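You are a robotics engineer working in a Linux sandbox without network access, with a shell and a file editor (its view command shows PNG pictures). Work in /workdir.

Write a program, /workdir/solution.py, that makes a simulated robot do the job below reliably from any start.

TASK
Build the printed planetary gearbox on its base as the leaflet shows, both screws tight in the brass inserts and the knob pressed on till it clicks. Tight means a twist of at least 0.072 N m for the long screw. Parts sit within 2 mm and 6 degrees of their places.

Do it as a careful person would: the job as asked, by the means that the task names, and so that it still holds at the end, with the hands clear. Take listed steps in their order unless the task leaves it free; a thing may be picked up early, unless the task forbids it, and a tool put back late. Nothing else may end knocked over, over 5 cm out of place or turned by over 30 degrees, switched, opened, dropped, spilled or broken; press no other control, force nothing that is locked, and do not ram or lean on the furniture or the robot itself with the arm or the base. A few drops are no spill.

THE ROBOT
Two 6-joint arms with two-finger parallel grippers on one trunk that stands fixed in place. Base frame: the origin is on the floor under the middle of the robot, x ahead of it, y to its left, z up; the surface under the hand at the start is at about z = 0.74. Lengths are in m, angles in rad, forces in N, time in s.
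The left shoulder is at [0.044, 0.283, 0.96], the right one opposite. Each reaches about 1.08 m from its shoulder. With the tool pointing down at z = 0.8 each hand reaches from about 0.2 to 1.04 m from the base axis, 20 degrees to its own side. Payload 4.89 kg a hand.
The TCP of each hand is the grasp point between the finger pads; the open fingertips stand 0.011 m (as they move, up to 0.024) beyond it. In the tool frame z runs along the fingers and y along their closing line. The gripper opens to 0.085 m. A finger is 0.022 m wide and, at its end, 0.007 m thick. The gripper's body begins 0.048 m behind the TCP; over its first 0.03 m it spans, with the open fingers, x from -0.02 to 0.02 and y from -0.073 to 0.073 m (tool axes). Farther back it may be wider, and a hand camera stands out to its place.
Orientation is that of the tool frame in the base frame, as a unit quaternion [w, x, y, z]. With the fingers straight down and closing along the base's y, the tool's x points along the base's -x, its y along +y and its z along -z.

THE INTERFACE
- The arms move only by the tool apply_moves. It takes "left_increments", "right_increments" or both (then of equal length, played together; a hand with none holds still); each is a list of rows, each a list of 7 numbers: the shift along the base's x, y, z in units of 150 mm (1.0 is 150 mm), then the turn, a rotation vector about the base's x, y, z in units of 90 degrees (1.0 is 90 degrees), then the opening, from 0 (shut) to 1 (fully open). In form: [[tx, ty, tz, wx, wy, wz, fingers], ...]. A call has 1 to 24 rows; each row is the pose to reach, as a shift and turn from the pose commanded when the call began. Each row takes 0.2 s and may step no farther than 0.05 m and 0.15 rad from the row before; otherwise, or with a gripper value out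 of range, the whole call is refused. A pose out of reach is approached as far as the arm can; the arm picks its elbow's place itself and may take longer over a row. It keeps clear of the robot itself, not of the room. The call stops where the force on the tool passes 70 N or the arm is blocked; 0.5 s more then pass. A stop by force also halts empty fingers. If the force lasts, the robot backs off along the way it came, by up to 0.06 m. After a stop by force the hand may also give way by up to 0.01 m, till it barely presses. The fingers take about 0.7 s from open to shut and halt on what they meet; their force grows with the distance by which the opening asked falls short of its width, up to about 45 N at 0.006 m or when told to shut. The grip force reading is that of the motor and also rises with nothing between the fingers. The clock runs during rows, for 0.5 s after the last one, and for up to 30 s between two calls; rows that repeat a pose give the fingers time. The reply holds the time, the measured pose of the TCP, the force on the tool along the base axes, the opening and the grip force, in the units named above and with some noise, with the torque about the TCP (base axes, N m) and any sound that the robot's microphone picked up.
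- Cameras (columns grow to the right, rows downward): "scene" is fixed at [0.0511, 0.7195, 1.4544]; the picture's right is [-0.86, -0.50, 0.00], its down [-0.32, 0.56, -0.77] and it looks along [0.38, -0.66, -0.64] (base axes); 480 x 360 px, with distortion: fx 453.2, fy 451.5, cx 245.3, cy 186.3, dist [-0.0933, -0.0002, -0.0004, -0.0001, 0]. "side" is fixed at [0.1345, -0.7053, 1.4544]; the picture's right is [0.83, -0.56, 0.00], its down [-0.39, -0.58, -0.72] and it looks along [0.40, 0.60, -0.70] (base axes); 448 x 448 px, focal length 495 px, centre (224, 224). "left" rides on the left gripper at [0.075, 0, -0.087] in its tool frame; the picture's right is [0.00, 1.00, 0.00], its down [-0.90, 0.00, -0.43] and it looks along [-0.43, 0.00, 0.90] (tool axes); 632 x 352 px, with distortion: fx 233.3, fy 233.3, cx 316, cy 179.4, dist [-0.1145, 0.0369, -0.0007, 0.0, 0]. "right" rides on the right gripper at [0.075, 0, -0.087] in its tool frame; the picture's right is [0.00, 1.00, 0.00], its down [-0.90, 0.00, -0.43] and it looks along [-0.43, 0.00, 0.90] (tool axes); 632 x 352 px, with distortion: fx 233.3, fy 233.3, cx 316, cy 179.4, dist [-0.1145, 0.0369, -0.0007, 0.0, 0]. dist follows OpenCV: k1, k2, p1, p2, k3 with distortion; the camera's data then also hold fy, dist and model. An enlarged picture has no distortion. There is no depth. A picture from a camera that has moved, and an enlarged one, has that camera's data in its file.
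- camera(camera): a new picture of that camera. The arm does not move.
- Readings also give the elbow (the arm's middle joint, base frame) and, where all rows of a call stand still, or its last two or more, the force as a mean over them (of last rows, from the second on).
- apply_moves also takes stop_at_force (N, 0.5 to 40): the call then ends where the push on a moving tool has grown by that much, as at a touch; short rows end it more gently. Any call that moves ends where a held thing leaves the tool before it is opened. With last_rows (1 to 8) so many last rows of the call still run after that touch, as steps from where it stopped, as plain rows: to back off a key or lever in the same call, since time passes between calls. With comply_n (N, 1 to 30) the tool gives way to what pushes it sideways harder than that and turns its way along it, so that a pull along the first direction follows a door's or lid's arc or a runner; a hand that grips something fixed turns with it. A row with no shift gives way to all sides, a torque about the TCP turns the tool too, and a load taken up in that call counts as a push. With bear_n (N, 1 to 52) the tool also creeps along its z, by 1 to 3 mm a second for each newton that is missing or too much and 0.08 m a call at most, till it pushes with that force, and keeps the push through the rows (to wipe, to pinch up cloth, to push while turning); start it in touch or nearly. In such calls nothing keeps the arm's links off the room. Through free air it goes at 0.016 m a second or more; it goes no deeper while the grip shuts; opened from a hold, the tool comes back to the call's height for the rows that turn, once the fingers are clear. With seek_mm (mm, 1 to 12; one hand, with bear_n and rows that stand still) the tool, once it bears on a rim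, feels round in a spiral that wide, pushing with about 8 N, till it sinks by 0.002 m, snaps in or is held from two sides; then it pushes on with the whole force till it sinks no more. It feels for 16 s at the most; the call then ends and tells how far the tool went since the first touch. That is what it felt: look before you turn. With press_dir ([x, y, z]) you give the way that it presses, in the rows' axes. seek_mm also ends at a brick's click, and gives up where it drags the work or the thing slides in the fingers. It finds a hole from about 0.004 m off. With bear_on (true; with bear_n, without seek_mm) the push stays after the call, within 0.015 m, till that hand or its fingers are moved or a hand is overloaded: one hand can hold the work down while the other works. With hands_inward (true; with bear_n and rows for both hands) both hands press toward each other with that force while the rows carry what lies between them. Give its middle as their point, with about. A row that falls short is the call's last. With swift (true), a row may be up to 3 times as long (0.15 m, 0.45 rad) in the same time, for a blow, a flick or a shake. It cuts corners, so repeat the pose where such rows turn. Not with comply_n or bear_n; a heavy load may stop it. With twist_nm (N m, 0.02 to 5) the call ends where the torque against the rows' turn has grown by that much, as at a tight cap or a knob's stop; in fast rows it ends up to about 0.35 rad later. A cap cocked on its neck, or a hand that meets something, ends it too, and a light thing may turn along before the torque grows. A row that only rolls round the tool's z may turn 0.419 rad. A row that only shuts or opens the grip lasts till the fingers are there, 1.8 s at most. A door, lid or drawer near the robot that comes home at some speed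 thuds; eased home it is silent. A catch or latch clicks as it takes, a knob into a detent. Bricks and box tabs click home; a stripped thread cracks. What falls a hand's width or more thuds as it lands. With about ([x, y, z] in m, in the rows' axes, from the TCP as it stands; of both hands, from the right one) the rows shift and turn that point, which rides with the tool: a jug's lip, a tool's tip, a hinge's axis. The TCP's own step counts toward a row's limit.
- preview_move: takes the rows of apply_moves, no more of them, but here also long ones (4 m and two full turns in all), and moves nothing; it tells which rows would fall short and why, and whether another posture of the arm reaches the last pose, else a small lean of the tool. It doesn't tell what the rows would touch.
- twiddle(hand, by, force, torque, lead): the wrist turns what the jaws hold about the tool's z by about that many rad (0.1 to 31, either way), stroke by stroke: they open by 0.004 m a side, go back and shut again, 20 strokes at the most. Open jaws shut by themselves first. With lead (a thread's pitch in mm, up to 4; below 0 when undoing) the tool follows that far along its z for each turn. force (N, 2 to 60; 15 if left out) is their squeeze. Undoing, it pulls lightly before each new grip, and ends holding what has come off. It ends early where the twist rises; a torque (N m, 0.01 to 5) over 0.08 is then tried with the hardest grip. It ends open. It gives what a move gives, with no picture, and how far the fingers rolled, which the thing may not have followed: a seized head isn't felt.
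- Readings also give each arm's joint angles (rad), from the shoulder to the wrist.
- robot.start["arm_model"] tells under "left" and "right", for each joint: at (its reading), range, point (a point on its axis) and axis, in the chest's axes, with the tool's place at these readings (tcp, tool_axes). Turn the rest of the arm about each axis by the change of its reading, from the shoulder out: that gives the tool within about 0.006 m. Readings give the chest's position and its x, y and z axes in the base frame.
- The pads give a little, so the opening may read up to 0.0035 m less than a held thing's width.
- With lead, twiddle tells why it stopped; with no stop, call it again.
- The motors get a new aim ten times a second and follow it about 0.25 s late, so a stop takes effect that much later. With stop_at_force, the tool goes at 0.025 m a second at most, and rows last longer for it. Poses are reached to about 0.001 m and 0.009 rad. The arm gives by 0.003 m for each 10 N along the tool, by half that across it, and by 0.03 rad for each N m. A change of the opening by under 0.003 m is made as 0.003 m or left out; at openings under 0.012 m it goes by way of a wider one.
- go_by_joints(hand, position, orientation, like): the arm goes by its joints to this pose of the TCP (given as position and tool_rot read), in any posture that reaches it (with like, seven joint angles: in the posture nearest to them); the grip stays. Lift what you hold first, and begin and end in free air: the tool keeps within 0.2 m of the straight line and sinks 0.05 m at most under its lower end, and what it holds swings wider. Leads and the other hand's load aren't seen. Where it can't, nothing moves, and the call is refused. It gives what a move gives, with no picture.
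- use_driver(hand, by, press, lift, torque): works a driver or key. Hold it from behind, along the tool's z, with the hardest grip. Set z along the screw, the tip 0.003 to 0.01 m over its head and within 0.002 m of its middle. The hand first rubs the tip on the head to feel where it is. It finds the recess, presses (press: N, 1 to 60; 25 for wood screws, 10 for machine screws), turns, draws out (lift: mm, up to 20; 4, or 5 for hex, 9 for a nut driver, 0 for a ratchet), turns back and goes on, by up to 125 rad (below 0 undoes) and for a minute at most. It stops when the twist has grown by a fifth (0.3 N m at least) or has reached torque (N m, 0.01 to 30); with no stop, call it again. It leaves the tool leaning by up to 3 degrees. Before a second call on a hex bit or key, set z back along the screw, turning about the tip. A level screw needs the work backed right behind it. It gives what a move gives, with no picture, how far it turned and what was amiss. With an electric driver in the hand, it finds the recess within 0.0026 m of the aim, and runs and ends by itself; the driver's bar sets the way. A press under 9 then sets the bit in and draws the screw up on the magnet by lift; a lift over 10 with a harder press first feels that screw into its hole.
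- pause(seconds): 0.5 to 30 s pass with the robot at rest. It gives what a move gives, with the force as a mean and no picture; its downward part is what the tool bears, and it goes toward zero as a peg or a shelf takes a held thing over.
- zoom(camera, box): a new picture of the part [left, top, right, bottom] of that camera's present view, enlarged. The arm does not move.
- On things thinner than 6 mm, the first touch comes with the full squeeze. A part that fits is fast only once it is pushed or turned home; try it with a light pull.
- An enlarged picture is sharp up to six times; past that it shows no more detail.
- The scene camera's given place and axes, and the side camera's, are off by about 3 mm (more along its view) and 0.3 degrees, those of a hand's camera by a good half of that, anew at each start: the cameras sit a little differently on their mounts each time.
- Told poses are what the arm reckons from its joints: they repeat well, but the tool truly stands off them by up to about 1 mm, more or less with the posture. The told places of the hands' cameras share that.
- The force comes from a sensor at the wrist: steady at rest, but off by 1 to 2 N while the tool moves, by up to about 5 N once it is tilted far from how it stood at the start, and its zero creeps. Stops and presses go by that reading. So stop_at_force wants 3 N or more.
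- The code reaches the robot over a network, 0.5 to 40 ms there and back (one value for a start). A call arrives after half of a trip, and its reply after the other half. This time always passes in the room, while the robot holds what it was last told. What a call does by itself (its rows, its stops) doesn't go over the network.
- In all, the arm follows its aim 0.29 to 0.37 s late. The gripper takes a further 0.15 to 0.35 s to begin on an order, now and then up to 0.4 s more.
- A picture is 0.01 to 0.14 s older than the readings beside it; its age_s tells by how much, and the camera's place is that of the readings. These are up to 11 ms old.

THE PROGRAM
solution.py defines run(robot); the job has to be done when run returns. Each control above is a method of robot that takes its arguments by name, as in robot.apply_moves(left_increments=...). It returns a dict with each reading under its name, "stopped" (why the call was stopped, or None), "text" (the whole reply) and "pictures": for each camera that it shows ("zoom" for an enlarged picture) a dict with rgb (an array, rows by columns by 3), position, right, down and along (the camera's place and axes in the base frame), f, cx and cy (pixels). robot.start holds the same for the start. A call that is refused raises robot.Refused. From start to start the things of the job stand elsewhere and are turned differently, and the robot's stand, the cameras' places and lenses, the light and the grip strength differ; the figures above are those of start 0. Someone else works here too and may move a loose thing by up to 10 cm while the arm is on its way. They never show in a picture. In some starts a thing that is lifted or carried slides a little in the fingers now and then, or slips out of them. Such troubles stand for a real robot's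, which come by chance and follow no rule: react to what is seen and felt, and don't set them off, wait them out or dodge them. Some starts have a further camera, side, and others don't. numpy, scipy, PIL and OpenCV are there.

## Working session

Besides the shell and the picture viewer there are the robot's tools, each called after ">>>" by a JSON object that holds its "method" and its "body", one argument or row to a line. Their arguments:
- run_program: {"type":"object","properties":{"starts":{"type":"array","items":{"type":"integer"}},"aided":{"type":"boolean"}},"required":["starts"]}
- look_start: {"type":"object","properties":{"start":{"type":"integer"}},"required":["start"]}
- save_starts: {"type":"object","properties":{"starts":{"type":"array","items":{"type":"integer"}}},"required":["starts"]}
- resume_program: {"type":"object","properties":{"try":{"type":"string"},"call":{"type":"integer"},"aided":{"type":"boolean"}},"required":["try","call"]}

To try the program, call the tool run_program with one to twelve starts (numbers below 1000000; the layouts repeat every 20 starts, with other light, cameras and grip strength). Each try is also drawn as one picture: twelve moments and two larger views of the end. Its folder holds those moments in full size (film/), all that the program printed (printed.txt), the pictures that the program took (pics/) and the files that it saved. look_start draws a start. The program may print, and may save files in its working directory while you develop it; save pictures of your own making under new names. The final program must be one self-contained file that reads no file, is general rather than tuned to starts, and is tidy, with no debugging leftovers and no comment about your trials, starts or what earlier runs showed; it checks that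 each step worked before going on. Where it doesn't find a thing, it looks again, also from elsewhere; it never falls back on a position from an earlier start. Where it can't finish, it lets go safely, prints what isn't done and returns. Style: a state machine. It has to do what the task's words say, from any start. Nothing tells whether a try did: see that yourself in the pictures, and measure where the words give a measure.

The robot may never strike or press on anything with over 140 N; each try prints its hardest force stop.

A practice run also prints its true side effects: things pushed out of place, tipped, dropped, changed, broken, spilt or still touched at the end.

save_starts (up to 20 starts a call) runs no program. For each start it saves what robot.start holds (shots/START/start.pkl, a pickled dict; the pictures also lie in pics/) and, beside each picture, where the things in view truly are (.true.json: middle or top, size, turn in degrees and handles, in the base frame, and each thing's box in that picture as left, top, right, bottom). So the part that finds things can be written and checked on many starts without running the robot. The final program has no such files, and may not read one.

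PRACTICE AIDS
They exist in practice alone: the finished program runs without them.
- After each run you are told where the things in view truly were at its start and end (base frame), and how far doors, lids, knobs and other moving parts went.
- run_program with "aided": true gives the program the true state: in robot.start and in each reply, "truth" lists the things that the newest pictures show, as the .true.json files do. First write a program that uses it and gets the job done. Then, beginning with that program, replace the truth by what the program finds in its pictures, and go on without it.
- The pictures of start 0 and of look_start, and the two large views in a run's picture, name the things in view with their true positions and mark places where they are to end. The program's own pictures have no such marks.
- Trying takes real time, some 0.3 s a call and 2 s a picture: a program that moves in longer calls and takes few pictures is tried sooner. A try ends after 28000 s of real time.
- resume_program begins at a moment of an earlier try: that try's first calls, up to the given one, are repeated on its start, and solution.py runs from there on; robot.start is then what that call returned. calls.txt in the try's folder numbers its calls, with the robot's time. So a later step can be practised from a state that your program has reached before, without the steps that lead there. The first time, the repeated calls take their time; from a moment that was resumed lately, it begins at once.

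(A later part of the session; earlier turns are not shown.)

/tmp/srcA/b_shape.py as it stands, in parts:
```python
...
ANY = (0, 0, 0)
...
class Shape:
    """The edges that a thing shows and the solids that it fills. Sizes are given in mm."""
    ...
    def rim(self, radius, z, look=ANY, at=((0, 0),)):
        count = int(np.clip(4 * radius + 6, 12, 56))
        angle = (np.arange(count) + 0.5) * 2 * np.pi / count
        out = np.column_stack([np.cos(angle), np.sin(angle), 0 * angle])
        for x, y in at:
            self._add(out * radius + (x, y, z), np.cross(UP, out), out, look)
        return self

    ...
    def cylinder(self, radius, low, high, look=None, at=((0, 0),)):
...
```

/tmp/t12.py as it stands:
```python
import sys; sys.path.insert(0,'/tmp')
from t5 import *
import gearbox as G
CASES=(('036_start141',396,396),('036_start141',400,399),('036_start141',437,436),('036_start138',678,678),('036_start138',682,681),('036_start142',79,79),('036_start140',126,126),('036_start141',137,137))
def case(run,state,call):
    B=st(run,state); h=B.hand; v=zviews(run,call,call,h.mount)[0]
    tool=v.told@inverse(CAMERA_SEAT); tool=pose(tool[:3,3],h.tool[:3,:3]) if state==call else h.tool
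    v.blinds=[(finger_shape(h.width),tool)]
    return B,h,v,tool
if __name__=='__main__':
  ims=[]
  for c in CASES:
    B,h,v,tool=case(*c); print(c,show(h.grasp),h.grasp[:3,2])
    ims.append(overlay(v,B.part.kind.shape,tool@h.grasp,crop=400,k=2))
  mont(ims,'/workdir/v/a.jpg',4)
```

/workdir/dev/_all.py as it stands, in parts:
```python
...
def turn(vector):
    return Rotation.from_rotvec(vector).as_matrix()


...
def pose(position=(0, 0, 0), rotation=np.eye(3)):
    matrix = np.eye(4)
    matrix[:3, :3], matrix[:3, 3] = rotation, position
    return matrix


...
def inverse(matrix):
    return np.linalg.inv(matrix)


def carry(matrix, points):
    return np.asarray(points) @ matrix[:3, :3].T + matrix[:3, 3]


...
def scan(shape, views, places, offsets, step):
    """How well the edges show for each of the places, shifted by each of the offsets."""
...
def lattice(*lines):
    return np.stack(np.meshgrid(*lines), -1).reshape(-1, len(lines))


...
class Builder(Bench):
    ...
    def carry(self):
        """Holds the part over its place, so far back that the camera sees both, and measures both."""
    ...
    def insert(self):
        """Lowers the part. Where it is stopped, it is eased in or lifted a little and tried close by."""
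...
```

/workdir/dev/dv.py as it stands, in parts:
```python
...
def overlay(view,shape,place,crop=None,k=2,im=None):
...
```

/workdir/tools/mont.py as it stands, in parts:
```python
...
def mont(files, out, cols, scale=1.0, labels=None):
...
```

View /workdir/v/a.jpg

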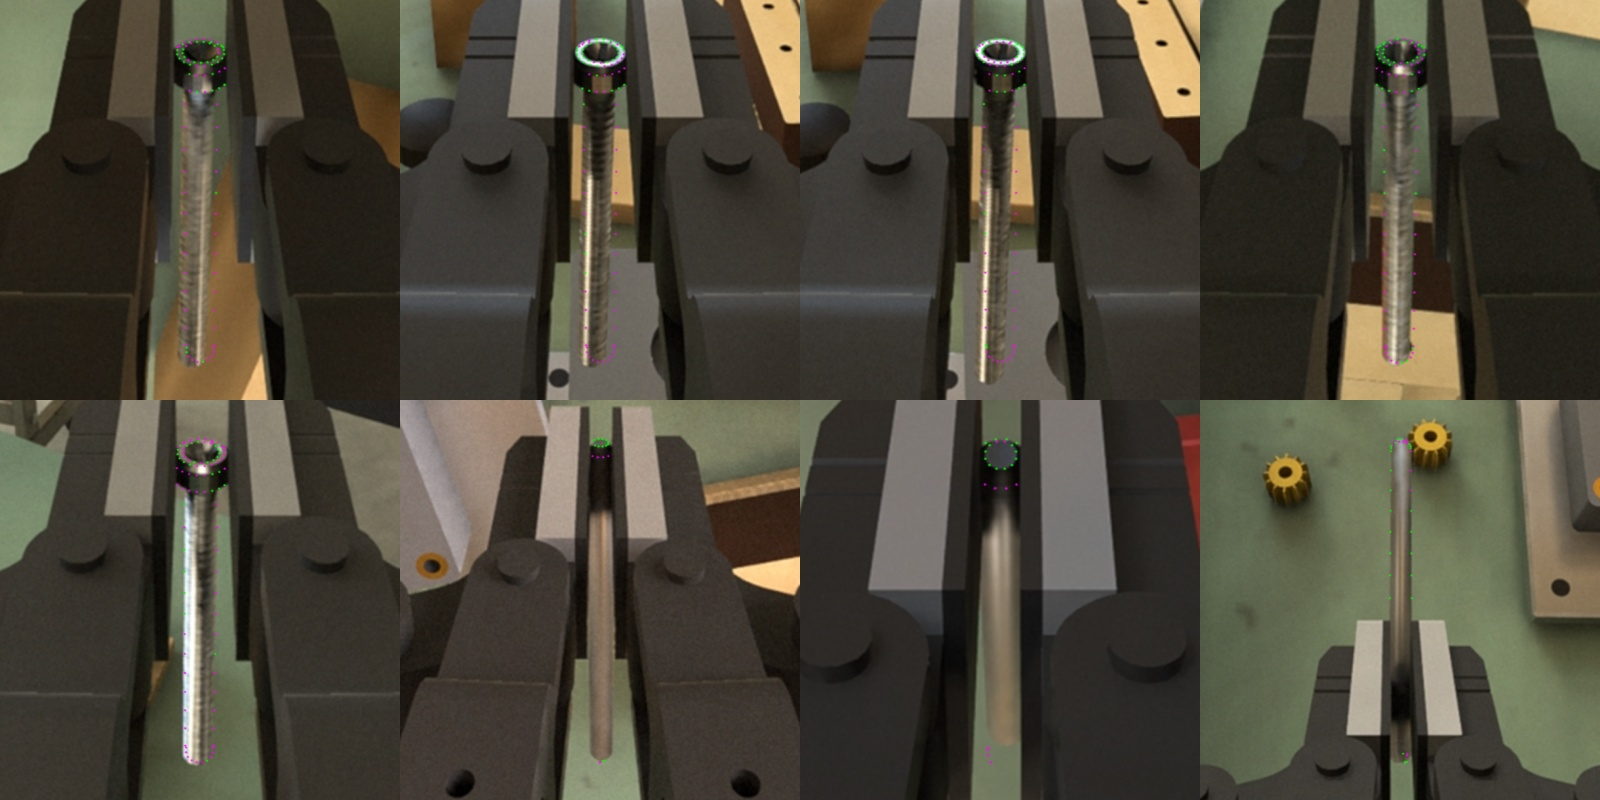

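```bash
cd /workdir; cat src/b_shape.py; cat > /tmp/t13.py <<'E'
import sys; sys.path.insert(0,'/tmp')
from t12 import *
ROD_END=Shape().cylinder(2.5,0.5,14,ANY).rim(2.3,0.3)
def swung(kind,views,tool,held):
    grip=pose(carry(held,kind.middle),tool[:3,:3]); vectors=lattice([0],np.arange(-20,21)*0.007,np.arange(-8,9)*0.007)
    places=[grip@pose(rotation=turn(v))@inverse(grip)@held for v in vectors]
    s=scan(ROD_END,views,places,np.zeros((1,3)),0.4*MM)[:,0]
    return places,vectors,s
ims=[]
for c in CASES:
    B,h,v,tool=case(*c); v.blinds=[]; t=time.time()
    places,vec,s=swung(B.part.kind,[v],tool,tool@h.grasp); k=(s-4*(vec**2).sum(1)).argmax(); print(c,vec[k]*65,'%.2f'%s[k],'was %.2f'%s[len(s)//2],'%.1fs'%(time.time()-t))
    ims.append(overlay(v,ROD_END,places[k],crop=300,k=2)); ims.append(cv2.resize(cv2.applyColorMap((np.clip(s.reshape(17,41).T,0,1)*255).astype(np.uint8),2),(300,300),interpolation=0))
mont(ims,'/workdir/v/a.jpg',4)
E
python3 /tmp/t13.py
```

```text
# ---------------------------------------------------------------- shapes

# How the inside of an edge differs from its outside, as weights on red, green and blue.
ANY = (0, 0, 0)
DARKER = (-0.33, -0.33, -0.33)
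LIGHTER = (0.33, 0.33, 0.33)
YELLOWER = (0.6, 0.2, -0.8)
REDDER = (0.7, -0.7, 0)


class Shape:
    """The edges that a thing shows and the solids that it fills. Sizes are given in mm."""

    def __init__(self):
        self.lines = np.zeros((0, 12))  # point, tangent, outward direction, look
        self.sides = []                 # cylinders whose outline depends on the view
        self.solids = []                # middle, half sizes, whether round

    def _add(self, points, tangents, outward, look):
        rows = np.hstack(np.broadcast_arrays(points * MM, tangents, outward, np.array(look, float)))
        self.lines = np.vstack([self.lines, rows])
        return self

    def rim(self, radius, z, look=ANY, at=((0, 0),)):
        count = int(np.clip(4 * radius + 6, 12, 56))
        angle = (np.arange(count) + 0.5) * 2 * np.pi / count
        out = np.column_stack([np.cos(angle), np.sin(angle), 0 * angle])
        for x, y in at:
            self._add(out * radius + (x, y, z), np.cross(UP, out), out, look)
        return self

    def outline(self, half_x, half_y, z, look=ANY, at=(0, 0)):
        half = np.array([half_x, half_y, 0])
        for out in np.array([[1.0, 0, 0], [-1, 0, 0], [0, 1, 0], [0, -1, 0]]):
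            along = np.cross(UP, out)
            length = abs(along @ half) - min(4, min(half_x, half_y) / 3)
            steps = np.linspace(-length, length, int(np.clip(length / 2, 4, 14)))[:, None]
            self._add(out * half + along * steps + (*at, z), along, out, look)
        return self

    def panel(self, x, half_y, low, high, look):
        """A rectangle on an upright face."""
        flat = Shape().outline((high - low) / 2, half_y, x, look, ((low + high) / 2, 0))
        self.lines = np.vstack([self.lines, flat.lines[:, [2, 1, 0, 5, 4, 3, 8, 7, 6, 9, 10, 11]]])
        return self

    def cylinder(self, radius, low, high, look=None, at=((0, 0),)):
        for x, y in at:
            middle = np.array([x, y, (low + high) / 2]) * MM
            half = np.array([radius, radius, (high - low) / 2]) * MM
            self.solids.append((middle, half, True))
            if look is not None:
                self.sides.append((middle, half, look))
        return self

    def box(self, half_x, half_y, low, high, at=(0, 0)):
        self.solids.append((np.array([*at, (low + high) / 2]) * MM,
                            np.array([half_x, half_y, (high - low) / 2]) * MM, False))
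        return self

    def plus(self, other, offset):
        """This shape joined with another one that is shifted by the offset (m)."""
        both = Shape()
        both.lines = np.vstack([self.lines, other.lines + np.r_[offset, np.zeros(9)]])
        both.sides = self.sides + [(middle + offset, *rest) for middle, *rest in other.sides]
        both.solids = self.solids + [(middle + offset, *rest) for middle, *rest in other.solids]
        return both

    def above(self, height):
        """This shape without the edges that lie lower than a height (m)."""
        upper = self.plus(Shape(), np.zeros(3))
        upper.lines = self.lines[self.lines[:, 2] >= height]
        return upper

    def edges(self, eye):
        """The edge rows that can be seen from a point given in the shape's frame."""
        rows = [self.lines]
        for middle, half, look in self.sides:
            sight = (eye - middle) * (1, 1, 0)
            if np.linalg.norm(sight) < half[0] + 0.15 * abs(eye[2] - middle[2]):
                continue
            steps = np.linspace(-1, 1, int(np.clip(half[2] / MM, 3, 14))) * (half[2] - 1.2 * MM)
            angle = np.arccos(half[0] / np.linalg.norm(sight))
            for side in (-angle, angle):
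                out = turn(UP * side) @ unit(sight)
                points = middle + out * half[0] + steps[:, None] * UP
                rows.append(np.hstack(np.broadcast_arrays(points, UP, out, np.array(look, float))))
        rows = np.vstack(rows)
        return rows[~self.hides(rows[:, :3], eye)]

    def hides(self, points, eye, grow=-0.2 * MM):
        hidden = np.zeros(len(points), bool)
        ray = eye - points + 1e-12
        for middle, half, is_round in self.solids:
            start, half = points - middle, half + grow
            ends = np.sort([(-half - start) / ray, (half - start) / ray], axis=0)
            if is_round:
                a, b = (ray[:, :2] ** 2).sum(1), (ray[:, :2] * start[:, :2]).sum(1)
                square = b * b - a * ((start[:, :2] ** 2).sum(1) - half[0] ** 2)
                root = np.sqrt(np.maximum(square, 0))
                ends[:, :, 0] = ends[:, :, 1] = (-b - root) / a, (-b + root) / a
            hidden |= np.maximum(ends[0].max(1), 0) < np.minimum(ends[1].min(1), 1)
        return hidden

    def hulls(self):
        """Points that span each solid."""
        angle = np.arange(12) * np.pi / 6
        disc = np.column_stack([np.cos(angle), np.sin(angle)])
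        square = np.array([[1, 1], [1, -1], [-1, -1], [-1, 1]])
        return [middle + half * np.array([(x, y, z) for z in (-1, 1)
                                          for x, y in (disc if is_round else square)])
                for middle, half, is_round in self.solids]


('036_start141', 396, 396) [ 0.    -1.365  2.275] 0.53 was 0.28 0.4s
('036_start141', 400, 399) [0.   6.37 0.91] 0.67 was 0.33 0.4s
('036_start141', 437, 436) [0.    2.73  1.365] 0.64 was 0.40 0.4s
('036_start138', 678, 678) [ 0.    -0.91   0.455] 0.84 was 0.60 0.4s
('036_start138', 682, 681) [ 0.    -0.455  0.91 ] 0.73 was 0.36 0.4s
('036_start142', 79, 79) [ 0.     1.365 -0.91 ] 0.65 was 0.15 0.3s
('036_start140', 126, 126) [0.    3.64  0.455] 0.57 was 0.23 0.2s
('036_start141', 137, 137) [ 0.    -0.91   2.275] 0.60 was 0.54 0.4s
```

View /workdir/v/a.jpg

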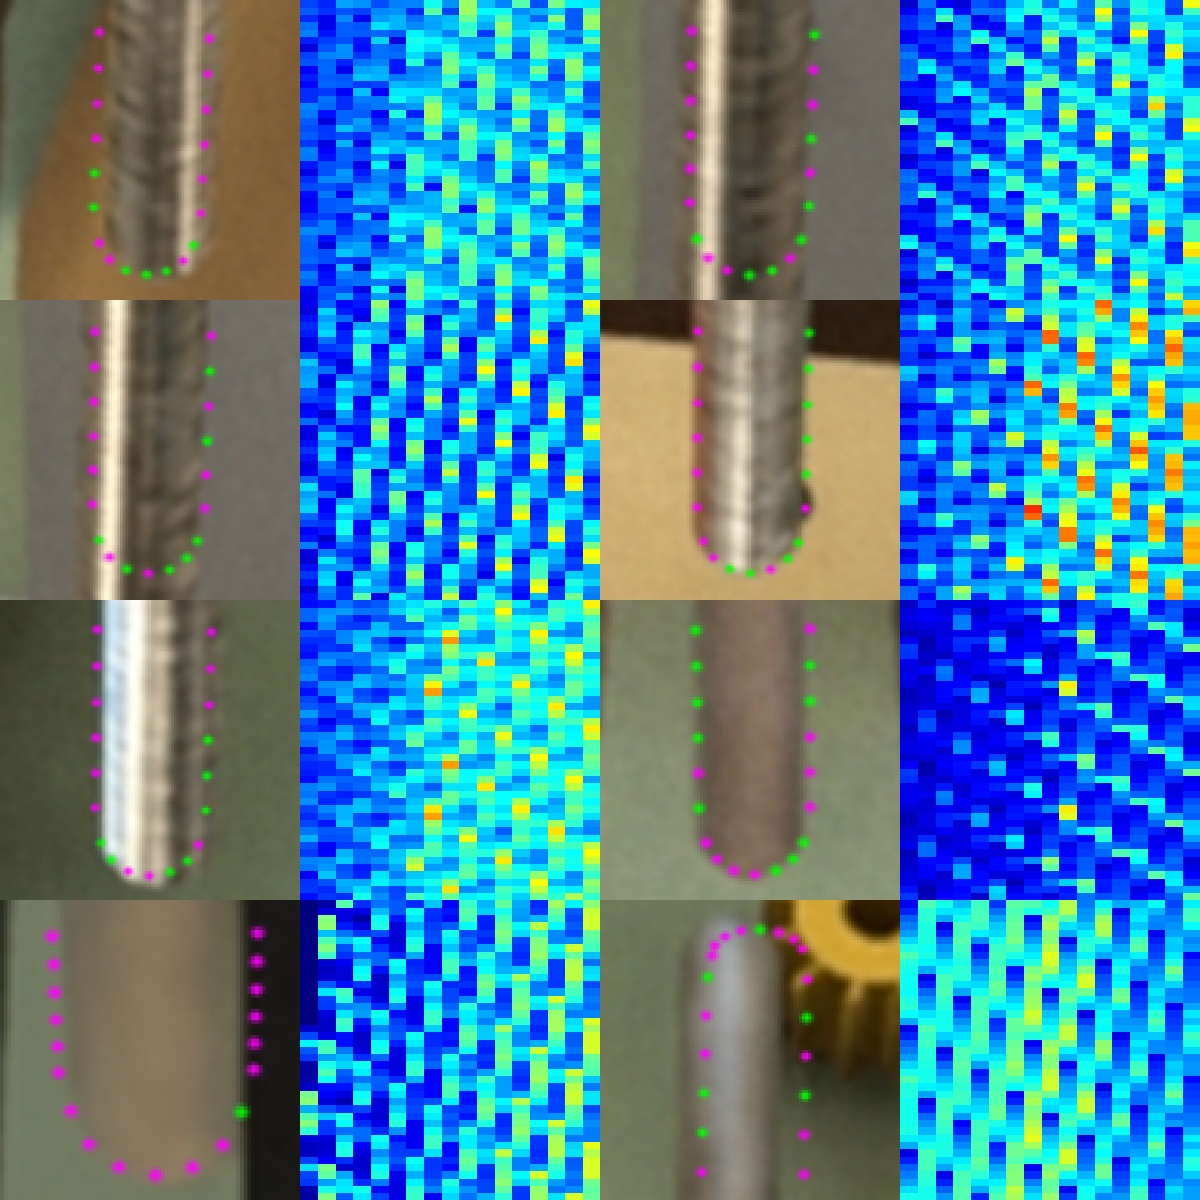

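```bash
cd /workdir && wc -l src/*.py && cat src/a_head.py src/c_kinds.py
```

```text
    94 src/a_head.py
   114 src/b_shape.py
   105 src/c_kinds.py
   358 src/d_view.py
   154 src/e_survey.py
   244 src/f_hand.py
   125 src/g_room.py
    40 src/h_steps.py
   281 src/i_bench.py
   618 src/j_build.py
  2133 total
"""Builds the printed planetary gearbox on its base, in the order of the leaflet.

Things are found by their colours in a survey of the table and then measured by fitting
their edges in enlarged pictures. A state machine (Builder) takes each part through

    choose -> pick -> carry -> insert -> release -> (press) -> check -> advance

With the driver in the hand, carry leads to steady and drive until both screws are tight.
A state that fails leads to recover, and from there to search, to set_down or to a new try.
After too many failures in one step, give_up puts down what is held, and report says what is left.
"""
import itertools
from typing import NamedTuple

import cv2
import numpy as np
from scipy.optimize import least_squares
from scipy.spatial.transform import Rotation

MM = 0.001
TABLE = 0.74
UP = np.array([0.0, 0.0, 1.0])


# ---------------------------------------------------------------- poses

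def turn(vector):
    return Rotation.from_rotvec(vector).as_matrix()


def turn_vector(matrix):
    return Rotation.from_matrix(matrix[:3, :3]).as_rotvec()


def pose(position=(0, 0, 0), rotation=np.eye(3)):
    matrix = np.eye(4)
    matrix[:3, :3], matrix[:3, 3] = rotation, position
    return matrix


def spin(angle):
    return pose(rotation=turn(UP * angle))


def lean(angle):
    return pose(rotation=turn([0, angle, 0]))


def shift(x=0.0, y=0.0, z=0.0):
    return pose((x, y, z))


def inverse(matrix):
    return np.linalg.inv(matrix)


def carry(matrix, points):
    return np.asarray(points) @ matrix[:3, :3].T + matrix[:3, 3]


def unit(vectors):
    return vectors / (np.linalg.norm(vectors, axis=-1, keepdims=True) + 1e-12)


def wrap(angle, period=2 * np.pi):
    return (angle + period / 2) % period - period / 2


def swing(axis):
    """The shortest turn that takes the vertical to this axis, as a rotation vector."""
    side = np.cross(UP, axis)
    if np.linalg.norm(side) < 1e-9:
        side = np.array([1e-9, 0, 0])
    return unit(side) * np.arccos(np.clip(axis[2], -1, 1))


def tilt_of(matrix):
    return np.arccos(np.clip(matrix[2, 2], -1, 1))


def yaw_of(matrix):
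    level = turn(-swing(matrix[:3, 2])) @ matrix[:3, :3]
    return np.arctan2(level[1, 0], level[0, 0])


def upright(matrix):
    return pose(matrix[:3, 3]) @ spin(yaw_of(matrix))


def apart(a, b):
    """The level distance between two poses."""
    return np.linalg.norm(a[:2, 3] - b[:2, 3])


# ---------------------------------------------------------------- the things of the kit

PINS = [(15 * np.cos(a), 15 * np.sin(a)) for a in np.arange(3) * 2 * np.pi / 3]
INSERTS = [(-22.5, 22.5), (22.5, -22.5)]
DOWEL_HOLES = [(22.5, 22.5), (-22.5, -22.5)]
CORNERS = INSERTS + DOWEL_HOLES
RACK_SLOTS = [-52.5, -17.5, 17.5, 52.5]
PLANET_PEGS = [(x, y) for x in (-20, 22, 64) for y in (-28, 28)]
BEARING_PEGS = [(-62, -28), (-62, 28)]


class Kind:
    """A sort of thing. Its frame has the origin at its lower end and z up, as it is built in. Sizes in mm.

    mark: height and rings (colour, inner and outer radius, weight) by which it is spotted
    period: the turn after which it looks the same, 0 if it is round
    width, middle: size and height of the section that is gripped; tips: where the fingertips reach to
    rests: tilt (degrees) and height of the ground under it, for the ways in which it is laid out
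    falls: tilts at which it may lie after a fall
    sure: the share of its edges that must agree with a picture
    teeth: the height of a gear's upper face
    """

    def __init__(self, name, shape, mark=None, period=0.0, width=0.0, middle=0.0, tips=0.0,
                 rests=((0, 0),), falls=(), either_way=False, sure=0.5, teeth=0.0):
        self.name, self.shape, self.mark, self.period = name, shape, mark, period
        self.width, self.middle, self.tips = width * MM, UP * middle * MM, tips * MM
        self.rests, self.falls, self.either_way, self.sure, self.teeth = rests, falls, either_way, sure, teeth
        self.hull = np.vstack(shape.hulls())
        self.height = self.hull[:, 2].max()
        self.size = np.ptp(self.hull, axis=0).max()
        self.stands = self.height < 0.05
        self.near = np.clip(0.5 * self.size, 12 * MM, 26 * MM)   # how far around a point it is looked for


def carrier(stem, low):
    shape = Shape().cylinder(stem, 0, low).cylinder(20, low + 0.65, low + 7.35, ANY)
    shape.rim(20, low + 7.35).rim(20, low + 0.65).cylinder(2.45, low + 8, low + 17.7, ANY, PINS)
    return shape.rim(1.55, low + 19, ANY, PINS).rim(2.45, low + 17.7, ANY, PINS)


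def square(high):
    shape = Shape().box(29.05, 29.05, 0, high).outline(29.05, 29.05, high).outline(29.05, 29.05, 0)
    return shape.rim(2.72, high, DARKER, CORNERS).rim(2.72, 0, DARKER, CORNERS)


BASE = Kind("base", Shape().box(60, 45, 0, 10).box(29, 29, 10, 30)
            .rim(3.2, 10, DARKER, [(x, y) for x in (-50, 50) for y in (-35, 35)])
            .outline(29.05, 29.05, 30).rim(11.12, 30, DARKER).rim(4.5, 30, YELLOWER, INSERTS)
            .rim(2.26, 30, DARKER, INSERTS).rim(2.6, 30, DARKER, DOWEL_HOLES),
            (30, [("grey", 13, 26, 0.6), ("table", 30, 42, -1), ("light", 13, 20, 0.6), ("light", 0, 9, -0.6)]),
            np.pi, sure=0.3)
BEARING = Kind("bearing", Shape().cylinder(11, 0, 7, ANY).rim(3.97, 7).rim(5.97, 7, LIGHTER).rim(9.38, 7, DARKER)
               .rim(11, 7).rim(11, 0).rim(3.97, 0).rim(5.97, 0, LIGHTER).rim(9.38, 0, DARKER),
               (20, [("dim", 6.5, 9, 1), ("dim", 12, 16, -1), ("dim", 3.5, 5.5, -0.3)]),
               width=22, middle=5, tips=2.5, rests=[(0, 13), (0, 0), (0, 6)], falls=(18, 35, 65, 90),
               either_way=True)
OUTPUT_CARRIER = Kind("output carrier", carrier(3.95, 16), (22, [("red", 0, 14, 1)]), 2 * np.pi / 3,
                      width=40, middle=20, tips=15.5, rests=[(0, 0), (45, 0)], falls=(25, 90, 133, 180), sure=0.4)
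MIDDLE_CARRIER = Kind("middle carrier", carrier(8.6, 13), (20, [("teal", 0, 14, 1)]), 2 * np.pi / 3,
                      width=40, middle=17, tips=14.5, rests=[(0, 0), (49, 0)], falls=(25, 90, 133, 180), sure=0.4)
PLANET = Kind("planet", Shape().cylinder(6, 0, 12).cylinder(8.5, 2, 10, YELLOWER).rim(2.59, 12, DARKER)
              .rim(6.03, 12, LIGHTER).rim(2.59, 0, DARKER).rim(6.03, 0, LIGHTER),
              (13, [("yellow", 3, 7, 1), ("yellow", 12, 16, -1)]),
              width=17, middle=7, tips=3, rests=[(0, 0), (0, 6)], falls=(15, 30, 50, 70, 90),
              either_way=True, teeth=12)
RING = Kind("ring", square(24).rim(23.9, 24, DARKER).rim(23.9, 0, DARKER),
            (24, [("orange", 25, 29, 1), ("orange", 38, 44, -1)]), np.pi / 2,
            width=58, middle=15, tips=8, falls=(12, 30, 90), either_way=True)
SUN = Kind("sun gear", Shape().cylinder(8.6, 0, 11.5, LIGHTER).cylinder(3.95, 13, 40.7, ANY).rim(2.8, 42)
           .rim(3.95, 40.7).rim(5.9, 11.6),
           (11, [("pale", 3, 8, 1.1), ("pale", 13, 18, -0.75), ("table", 13, 18, 0.75), ("all", 13, 18, -0.75)]),
           width=8, middle=30, tips=20, falls=(25, 70, 88, 103), sure=0.3, teeth=12)
COVER = Kind("cover", square(8).rim(11.16, 8, DARKER).rim(4.4, 4).rim(4.4, 0),
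             (18, [("grey", 12, 26, 1), ("table", 38, 44, 0.3), ("all", 38, 44, -0.3)]), np.pi / 2,
             width=58, middle=4, tips=0.8, rests=[(0, 10), (0, 0)], falls=(12, 28, 90, 180), sure=0.4)
KNOB = Kind("knob", Shape().cylinder(9, 0, 11, DARKER).cylinder(17, 11.1, 21.05, DARKER).rim(17, 21.05, DARKER)
            .rim(17, 11.1, DARKER).rim(9, 0, DARKER),
            (20, [("black", 0, 14, 1), ("black", 21, 26, -1)]),
            width=34, middle=16, tips=10.5, falls=(25, 54, 90, 180), sure=0.35)
DOWEL = Kind("dowel", Shape().cylinder(2.5, 1.5, 76.5, ANY).cylinder(1.4, 0, 78).rim(2.5, 1.5).rim(2.5, 76.5)
             .rim(1.4, 0).rim(1.4, 78),
             width=5, middle=65, tips=52, rests=[(0, 6), (0, 10)], either_way=True, sure=0.4)
SCREW_HEAD = (Shape().cylinder(4.5, 61, 64, ANY).cylinder(3.6, 64, 65).rim(4.5, 61).rim(4.5, 64)
              .rim(3.6, 65).rim(2.75, 65))
SCREW = Kind("screw", SCREW_HEAD.plus(Shape().cylinder(2.6, 0, 61, ANY).rim(2.5, 0), 0 * UP),
             width=9, middle=62.5, tips=58, rests=[(0, 6), (0, 29)], sure=0.35)
DRIVER = Kind("driver", Shape().box(21, 21, 123, 222).box(16, 16, 222, 226).cylinder(12, 98, 123)
              .cylinder(3.45, 30, 98, ANY).cylinder(3.05, 13.6, 30, ANY).cylinder(1.5, 9, 13.6).rim(3.05, 13.6)
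              .outline(5.1, 1.15, 226, LIGHTER).outline(1.15, 5.1, 226, LIGHTER)
              .panel(21.1, 12.9, 130.6, 195.9, DARKER).panel(-21.1, 12.9, 130.6, 195.9, DARKER),
              (135, [("blue", 0, 20, 1)]), np.pi, width=42, middle=200, tips=180, sure=0.4)
BLOCK = Kind("block", Shape().box(52.5, 35, 0, 70).outline(52.5, 35, 70).outline(52.5, 35, 0, REDDER)
             .rim(5, 70, DARKER), period=np.pi, sure=0.3)
RACK = Kind("rack", Shape().box(67.5, 12, 0, 36).outline(67.5, 12.1, 36, LIGHTER)
            .box(27, 22, 0, 22, (-40.4, -50)).outline(27, 22, 22, LIGHTER, (-40.4, -50))
            .rim(4, 22, DARKER, [(-40.4, -50)]).box(50, 23, 0, 12, (38, -50))
            .rim(9.05, 12, DARKER, [(12.5, -50), (62.5, -50)]).box(79, 45, 0, 6, (9, -30)),
            (22, [("light", 0, 3, -0.6), ("light", 6, 10, 0.6), ("wood", 7, 18, 0.6), ("all", 7, 18, -0.6)],
             (-40.4, -50)), 2 * np.pi)
BOARD = Kind("board", Shape().box(85, 50, 0, 6).outline(85, 50, 6, REDDER)
             .cylinder(2.5, 6, 14, at=PLANET_PEGS).cylinder(8, 6, 13, at=BEARING_PEGS)
             .cylinder(3.5, 13, 18, at=BEARING_PEGS), period=2 * np.pi, sure=0.3)
```

```bash
cd /workdir && cat src/i_bench.py
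```

```text
# ---------------------------------------------------------------- the workbench

SURVEY_HEIGHT = 1.12
SURVEY_STATIONS = [(x, y) for x, way in ((0.575, 1), (0.335, -1)) for y in (-0.48, -0.25, 0.0, 0.2)[::way]]
CARRIERS = (OUTPUT_CARRIER, MIDDLE_CARRIER)
SQUARES = (BASE, RING, COVER)
PLAIN = 0.62   # the share of agreeing edges that leaves no doubt


class Bench:
    """What is known about the table, how it is found out, and the ways of the hands over it."""

    def __init__(self, robot):
        self.robot = robot
        self.left, self.right = Hand(robot, "left"), Hand(robot, "right")
        self.hand = self.left
        self.base = self.room = self.first_room = self.first_survey = None
        self.fixtures = {}   # the rack, the board and the driver's block
        self.loose = []      # the driver, and the parts that wait to be built in
        self.built = []      # parts that are home

    def things(self):
        return [self.base, *self.fixtures.values(), *self.loose, *self.built]

    def last(self, *kinds):
        return next(thing for thing in reversed(self.built) if thing.kind in kinds)

    def blinds(self):
        """What hides the lower end of a thing that stands in a hole."""
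        return [thing.blind for thing in (self.base, *self.built, self.fixtures[RACK], self.fixtures[BLOCK])]

    def relief(self, without=None):
        away = (without, self.right.load, self.left.load)
        return Relief(self.room, [thing for thing in self.things() if thing not in away])

    # ------------------------------------------------------------ getting about

    def travel(self, hand, goal):
        """Takes a hand up, across and down to a pose, as low as is clear. To a far place it sinks on the way."""
        relief, start, ways = self.relief(), max(hand.aim[2, 3], goal[2, 3]), []
        levels = [start, *np.arange(start + 0.02, 1.2, 0.02)]
        highest = [shift(z=levels[-1] - end[2, 3]) @ end for end in (hand.aim, goal)]
        for level in [*levels, *np.arange(start - 0.02, goal[2, 3] - 0.02, -0.02)]:
            ends = [shift(z=max(level - end[2, 3], 0)) @ end for end in (hand.aim, goal)]
            line = hand.line(*ends, 0.02)
            if all(relief.is_clear(hand, tool) for tool in [ends[0], *line]):
                ways.append(ends)
                if all(map(hand.reaches, line)):
                    ways = [ends]
                    break
        if not hand.go(*(ways[0] if ways else highest), goal, step=0.025 if hand.load else 0.04):
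            raise Trouble("the hand did not get to its place")

    def hover(self, hand, *tools):
        """Takes a hand to one of the poses, raised until it is clear there. The first is preferred, then low ones."""
        relief = self.relief()
        tools = [relief.clear_above(hand, tool) for tool in tools]
        costs = [tool[2, 3] + 0.05 * (i > 0) + 0.002 * i if hand.reaches(tool) else np.inf
                 for i, tool in enumerate(tools)]
        if min(costs) == np.inf:
            raise Trouble("the place is out of the hand's reach")
        self.travel(hand, tools[np.argmin(costs)])

    def go_over(self, point, yaw, back=0.075):
        """Takes the hand over a point, with the tool that far back from it if the arm gets there."""
        over = np.r_[point[:2], max(point[2] + 0.085, 0.86)]
        offsets = (-back, 0), (-0.04, 0.05), (-0.04, -0.05), (0, 0.06), (0, -0.06), (0.04, 0)
        self.hover(self.hand, *(pointing_down(over, yaw) @ shift(x, y) for x, y in offsets),
                   *(pointing_down(over + (x, 0, 0.04)) for x in (0.08, 0.13)))

    def look_at(self, point, yaw, margin, back=0.075, blinds=()):
        self.go_over(point, yaw, back)
        return self.hand.look(point, margin, blinds)

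    def park(self, hand):
        raised = [shift(z=max(level - hand.aim[2, 3], 0)) @ hand.aim for level in np.arange(1.13, 1, -0.02)]
        if not hand.go(next(filter(hand.reaches, raised), raised[0]), pointing_down((0.35, 0.68 * hand.side, 1.15))):
            raise Trouble("the hand did not get out of the way")

    def use(self, hand):
        if hand is not self.hand:
            self.park(self.hand)
            self.hand = hand

    # ------------------------------------------------------------ learning the table

    def take_survey(self, aside=0.0):
        self.use(self.right)
        hand, views = self.right, []
        hand.opening = FULL_WIDTH
        hand.rise(SURVEY_HEIGHT - hand.aim[2, 3], 0.04)
        for x, y in np.add(SURVEY_STATIONS, (0.4 * aside, -aside)):
            hand.go(pointing_down((x, y, SURVEY_HEIGHT)))
            views.append(hand.look((x + 0.006, y, TABLE), 0.215))
        return Survey(views)

    def find_driver(self, survey):
        """Looks closely at the tall blue thing in a survey. Notes where its block is and returns the driver's pose."""
        for spot, _ in survey.spots(DRIVER, 2):
            views = []
            for y in (0.07, -0.07):
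                self.right.go(pointing_down((spot[0] + 0.01, spot[1] + y, SURVEY_HEIGHT)))
                views.append(self.right.look([spot + 0.09 * UP, spot - 0.1 * UP], 0.065))
            places = [shift(*spot[:2], TABLE) @ spin(angle) for angle in np.arange(0, np.pi, 0.1)]
            driver = best_fit(locate(DRIVER, views, start, doubts(5, 2, 0.03, 0.05), 3 * MM)
                              for start in best_of(DRIVER.shape, views, places, grid(0.03, 2.5 * MM), 2.5 * MM, 3))
            for view in views:
                view.blinds.append((DRIVER.shape, driver.place))
            foot = shift(z=TABLE - driver.place[2, 3]) @ upright(driver.place)
            block = locate(BLOCK, views, foot, doubts(5, 0, 0, 0.8))
            if driver.share > DRIVER.sure and block.share > BLOCK.sure:
                self.fixtures[BLOCK] = Thing(BLOCK, block.place)
                return driver.place
        raise Trouble("the driver is not to be seen in its block")

    def find_fixtures(self, survey):
        """Notes where the rack and the board are. What stands on them goes with them."""
        racks = [[place] for place in survey.find(RACK)]
        boards = [[shift(*place[:2, 3], TABLE) @ spin(angle) @ shift(-x * MM, -y * MM)
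                   for angle in np.arange(0, 2 * np.pi, 0.05) for x, y in BEARING_PEGS]
                  for place in survey.find(BEARING, 2)]
        for kind, guesses in ((RACK, racks), (BOARD, boards)):
            if not guesses:
                continue
            found, known = best_fit(survey.measure(kind, poses, 3 * MM) for poses in guesses), self.fixtures.get(kind)
            if known is None:
                self.fixtures[kind] = Thing(kind, found.place)
            elif found.share > survey.measure(kind, [known.place]).share + 0.1:
                for thing in self.loose:
                    if height_map([known])[map_cells(thing.centre)] > 0:
                        thing.place = found.place @ inverse(known.place) @ thing.place
                known.place = found.place

    def find_things(self, survey, driver, kinds):
        """Notes the driver, what the rack and the board hold, the parts of these kinds, and whatever else is there."""
        rack, board = self.fixtures[RACK], self.fixtures[BOARD]
        for stand in (rack, board):
            stand.place = survey.measure(stand.kind, [stand.place]).place
        self.loose = [Thing(kind, rack.place @ shift(x * MM, 0, 6 * MM))
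                      for kind, x in zip((DOWEL, DOWEL, SCREW, SCREW), RACK_SLOTS)]
        self.loose += [Thing(BEARING, board.place @ shift(x * MM, y * MM, 13 * MM)) for x, y in BEARING_PEGS]
        self.loose.append(Thing(DRIVER, driver))
        for kind in kinds:
            self.loose += [Thing(kind, place) for place in survey.find(kind, sum(step.kind is kind for step in STEPS))]
        self.room = Room(survey, self.things())

    def calibrate(self, hand):
        """Finds out how a hand's camera truly sits, from views of the bare base."""
        self.use(hand)
        top, relief, views = self.base.top, self.relief(), []
        for yaw, back, height in ((0, -0.075, 0.13), (0, 0.02, 0.09), (0.7, 0, 0.18), (1.4, -0.06, 0.1), (-1, 0, 0.1)):
            tool = relief.clear_above(hand, pointing_down(top + UP * height, -hand.side * yaw) @ shift(back))
            if hand.reaches(tool):
                self.travel(hand, tool)
                views.append(hand.look(top, 0.05))
        if len(views) < 3:
            raise Trouble("the base is out of the hand's reach")
        mount, place = calibrate(views, BASE.shape, self.base.place)
        if fit(BASE.shape, views, place, doubts(0.1, 0.1)).share < 0.5:
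            raise Trouble("the base is not where it was")
        hand.mount, self.base.place = mount, place

    def holes(self, part):
        """The free holes in which a rod may stand: the mouth and the depth of each."""
        rack, high = self.fixtures[RACK].place, self.deck().top[2] - TABLE
        holes = [(carry(rack, (x * MM, 0, RACK.height)), RACK.height - 6 * MM) for x in RACK_SLOTS]
        holes += [(carry(self.base.place, np.r_[np.multiply(step.spot, MM), high]), high - step.seat)
                  for step in STEPS if step.kind is part.kind]
        rods = [thing for thing in self.things() if thing.kind in (DOWEL, SCREW) and thing is not part]
        return [(mouth, depth) for mouth, depth in holes if all(apart(pose(mouth), rod.place) > 5 * MM for rod in rods)]

    def inspect(self, part, point, spread):
        """Looks closely, from three sides, for a part that lies near a point or that far around it. Returns fits."""
        kind, relief = part.kind, self.relief(part)
        over = pointing_down((point[0] + 0.075, point[1], 0.9))
        if not relief.allows(self.hand, over):
            self.use(self.right if relief.allows(self.right, over) or point[1] < 0 else self.left)
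        self.hand.opening = FULL_WIDTH
        target = np.r_[point[:2], TABLE + relief.grounds(point, kind.size / 2)[0] * MM + kind.width / 2]
        margin, blinds = 0.65 * kind.size + 0.025 + spread / 2, [] if kind.stands else self.blinds()
        views = [self.look_at(target + UP * spread / 2, yaw * self.hand.side, margin, back, blinds)
                 for yaw, back in ((0, 0.075), (-0.6, 0.0), (0.9, 0.01))]
        if kind.stands:
            return [rummage(kind, views, spot, relief.grounds(spot, kind.size / 2))
                    for spot in target + grid(spread, 1.6 * kind.near)]
        near = [(mouth, depth) for mouth, depth in self.holes(part) if apart(pose(mouth), pose(point)) < 0.06]
        return [find_rod(kind, views, relief, target), *(find_stuck(kind, views, *hole) for hole in near)]

    def likely_places(self, part, aside):
        """Points where a lost part may be, and how far around: where it was, what a new survey shows, the gearbox."""
        kind = part.kind
        yield part.centre, 0.0
        survey = self.take_survey(aside)
        self.find_fixtures(survey)
        self.room = Room(survey, self.things())
        ignored = (height_map([self.base]) > 0) | (self.first_room.guessed > TABLE + 0.06) | survey.shut_off
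        points = [carry(place, UP * kind.height / 2) for place in survey.find(kind, 8)] if kind.mark else []
        points = [point for point in points if not ignored[map_cells(point)] and self.is_unclaimed(part, point)][:3]
        if aside == 0:
            points += [point for point, _ in survey.changes(self.first_survey, kind, ignored, 6)]
        yield from [(point, 0.0) for point in (*points, self.base.top)]
        yield from [(part.centre, 0.025), (self.base.top, 0.06)]

    def is_unclaimed(self, part, point):
        """Whether the part may have its centre at a point: no other thing that could be taken for it is there."""
        kind = part.kind
        lookalikes = next((family for family in (CARRIERS, SQUARES) if kind in family), ())
        for thing in self.things():
            if thing is part or np.linalg.norm(point[:2] - thing.centre[:2]) > kind.width / 2 + 2 * MM:
                continue
            above = point[2] - thing.centre[2]
            if thing.kind is kind and abs(above) <= max(kind.height, 20 * MM):
                return False
            if thing.kind in lookalikes and abs(above + (kind.height - thing.kind.height) / 2) < 4 * MM:
                return False
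        return True

    def hunt(self, part, aside, sure):
        """The pose of a part that is not where it was known to be."""
        best = Fit(part.place)
        for point, spread in self.likely_places(part, aside):
            try:
                finds = self.inspect(part, point, spread)
            except Trouble:
                continue
            finds = [found for found in finds if self.is_unclaimed(part, carry(found.place, UP * part.kind.height / 2))]
            best = max([best, *finds], key=lambda found: found.share)
            if best.share > min(part.kind.sure + 0.15, PLAIN):
                break
        if best.share < sure:
            raise Trouble("it is not to be seen")
        return best.place

    # ------------------------------------------------------------ the gearbox

    def stack_shape(self):
        """The base with those of its parts that cannot turn or shift on it."""
        shape, back = BASE.shape, inverse(self.base.place)
        for thing in self.built:
            offset = carry(back, thing.place[:3, 3])
            if thing.kind in (BEARING, RING, COVER):
                shape = shape.plus(thing.kind.shape, offset * UP)
            elif thing.kind in CARRIERS:
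                shape = shape.plus(Shape().cylinder(23, 16, 35), offset * UP)
        return shape

    def deck(self):
        """The uppermost of the gearbox's square parts."""
        return [thing for thing in (self.base, *self.built) if thing.kind in SQUARES][-1]

    def move_stack(self, place):
        change = place @ inverse(self.base.place)
        for thing in (self.base, *self.built):
            thing.place = change @ thing.place

    def measure_stack(self, hand):
        """Looks at the gearbox and brings its pose up to date. Returns the picture."""
        view, shape = hand.look_past(self.deck().top, 0.05), self.stack_shape()
        shape = shape.above(self.deck().place[2, 3] - TABLE - 0.5 * MM)
        found = locate(BASE, [view], self.base.place, doubts(3, 0, 0, 0.04), shape=shape)
        if found.share < BASE.sure:
            self.base.lost = True
            raise Trouble("the gearbox is not where it was")
        self.move_stack(found.place)
        return view

    def find_anew(self, thing, shape, top):
        """The pose of a thing that has been shifted on the table. It is looked for from high up."""
        hand, views, thing.lost = self.hand, [], False
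        for x, y in ((0.03, -0.05), (0.1, 0.05)):
            self.hover(hand, shift(x, y, 0.17) @ pointing_down(top))
            views.append(hand.look_past(top, 0.18))
        places = [thing.place @ spin(angle) for angle in np.arange(-1.5, 1.6, 0.1)]
        starts = best_of(shape, views, places, grid(0.12, 4 * MM), 4 * MM, 3)
        found = best_fit(locate(thing.kind, views, start, doubts(5, 0, 0, 0.08), shape=shape)
                         for start in [thing.place, *starts])
        if found.share < thing.kind.sure:
            raise Trouble(f"the {thing.kind.name} is not to be seen")
        return found.place
```

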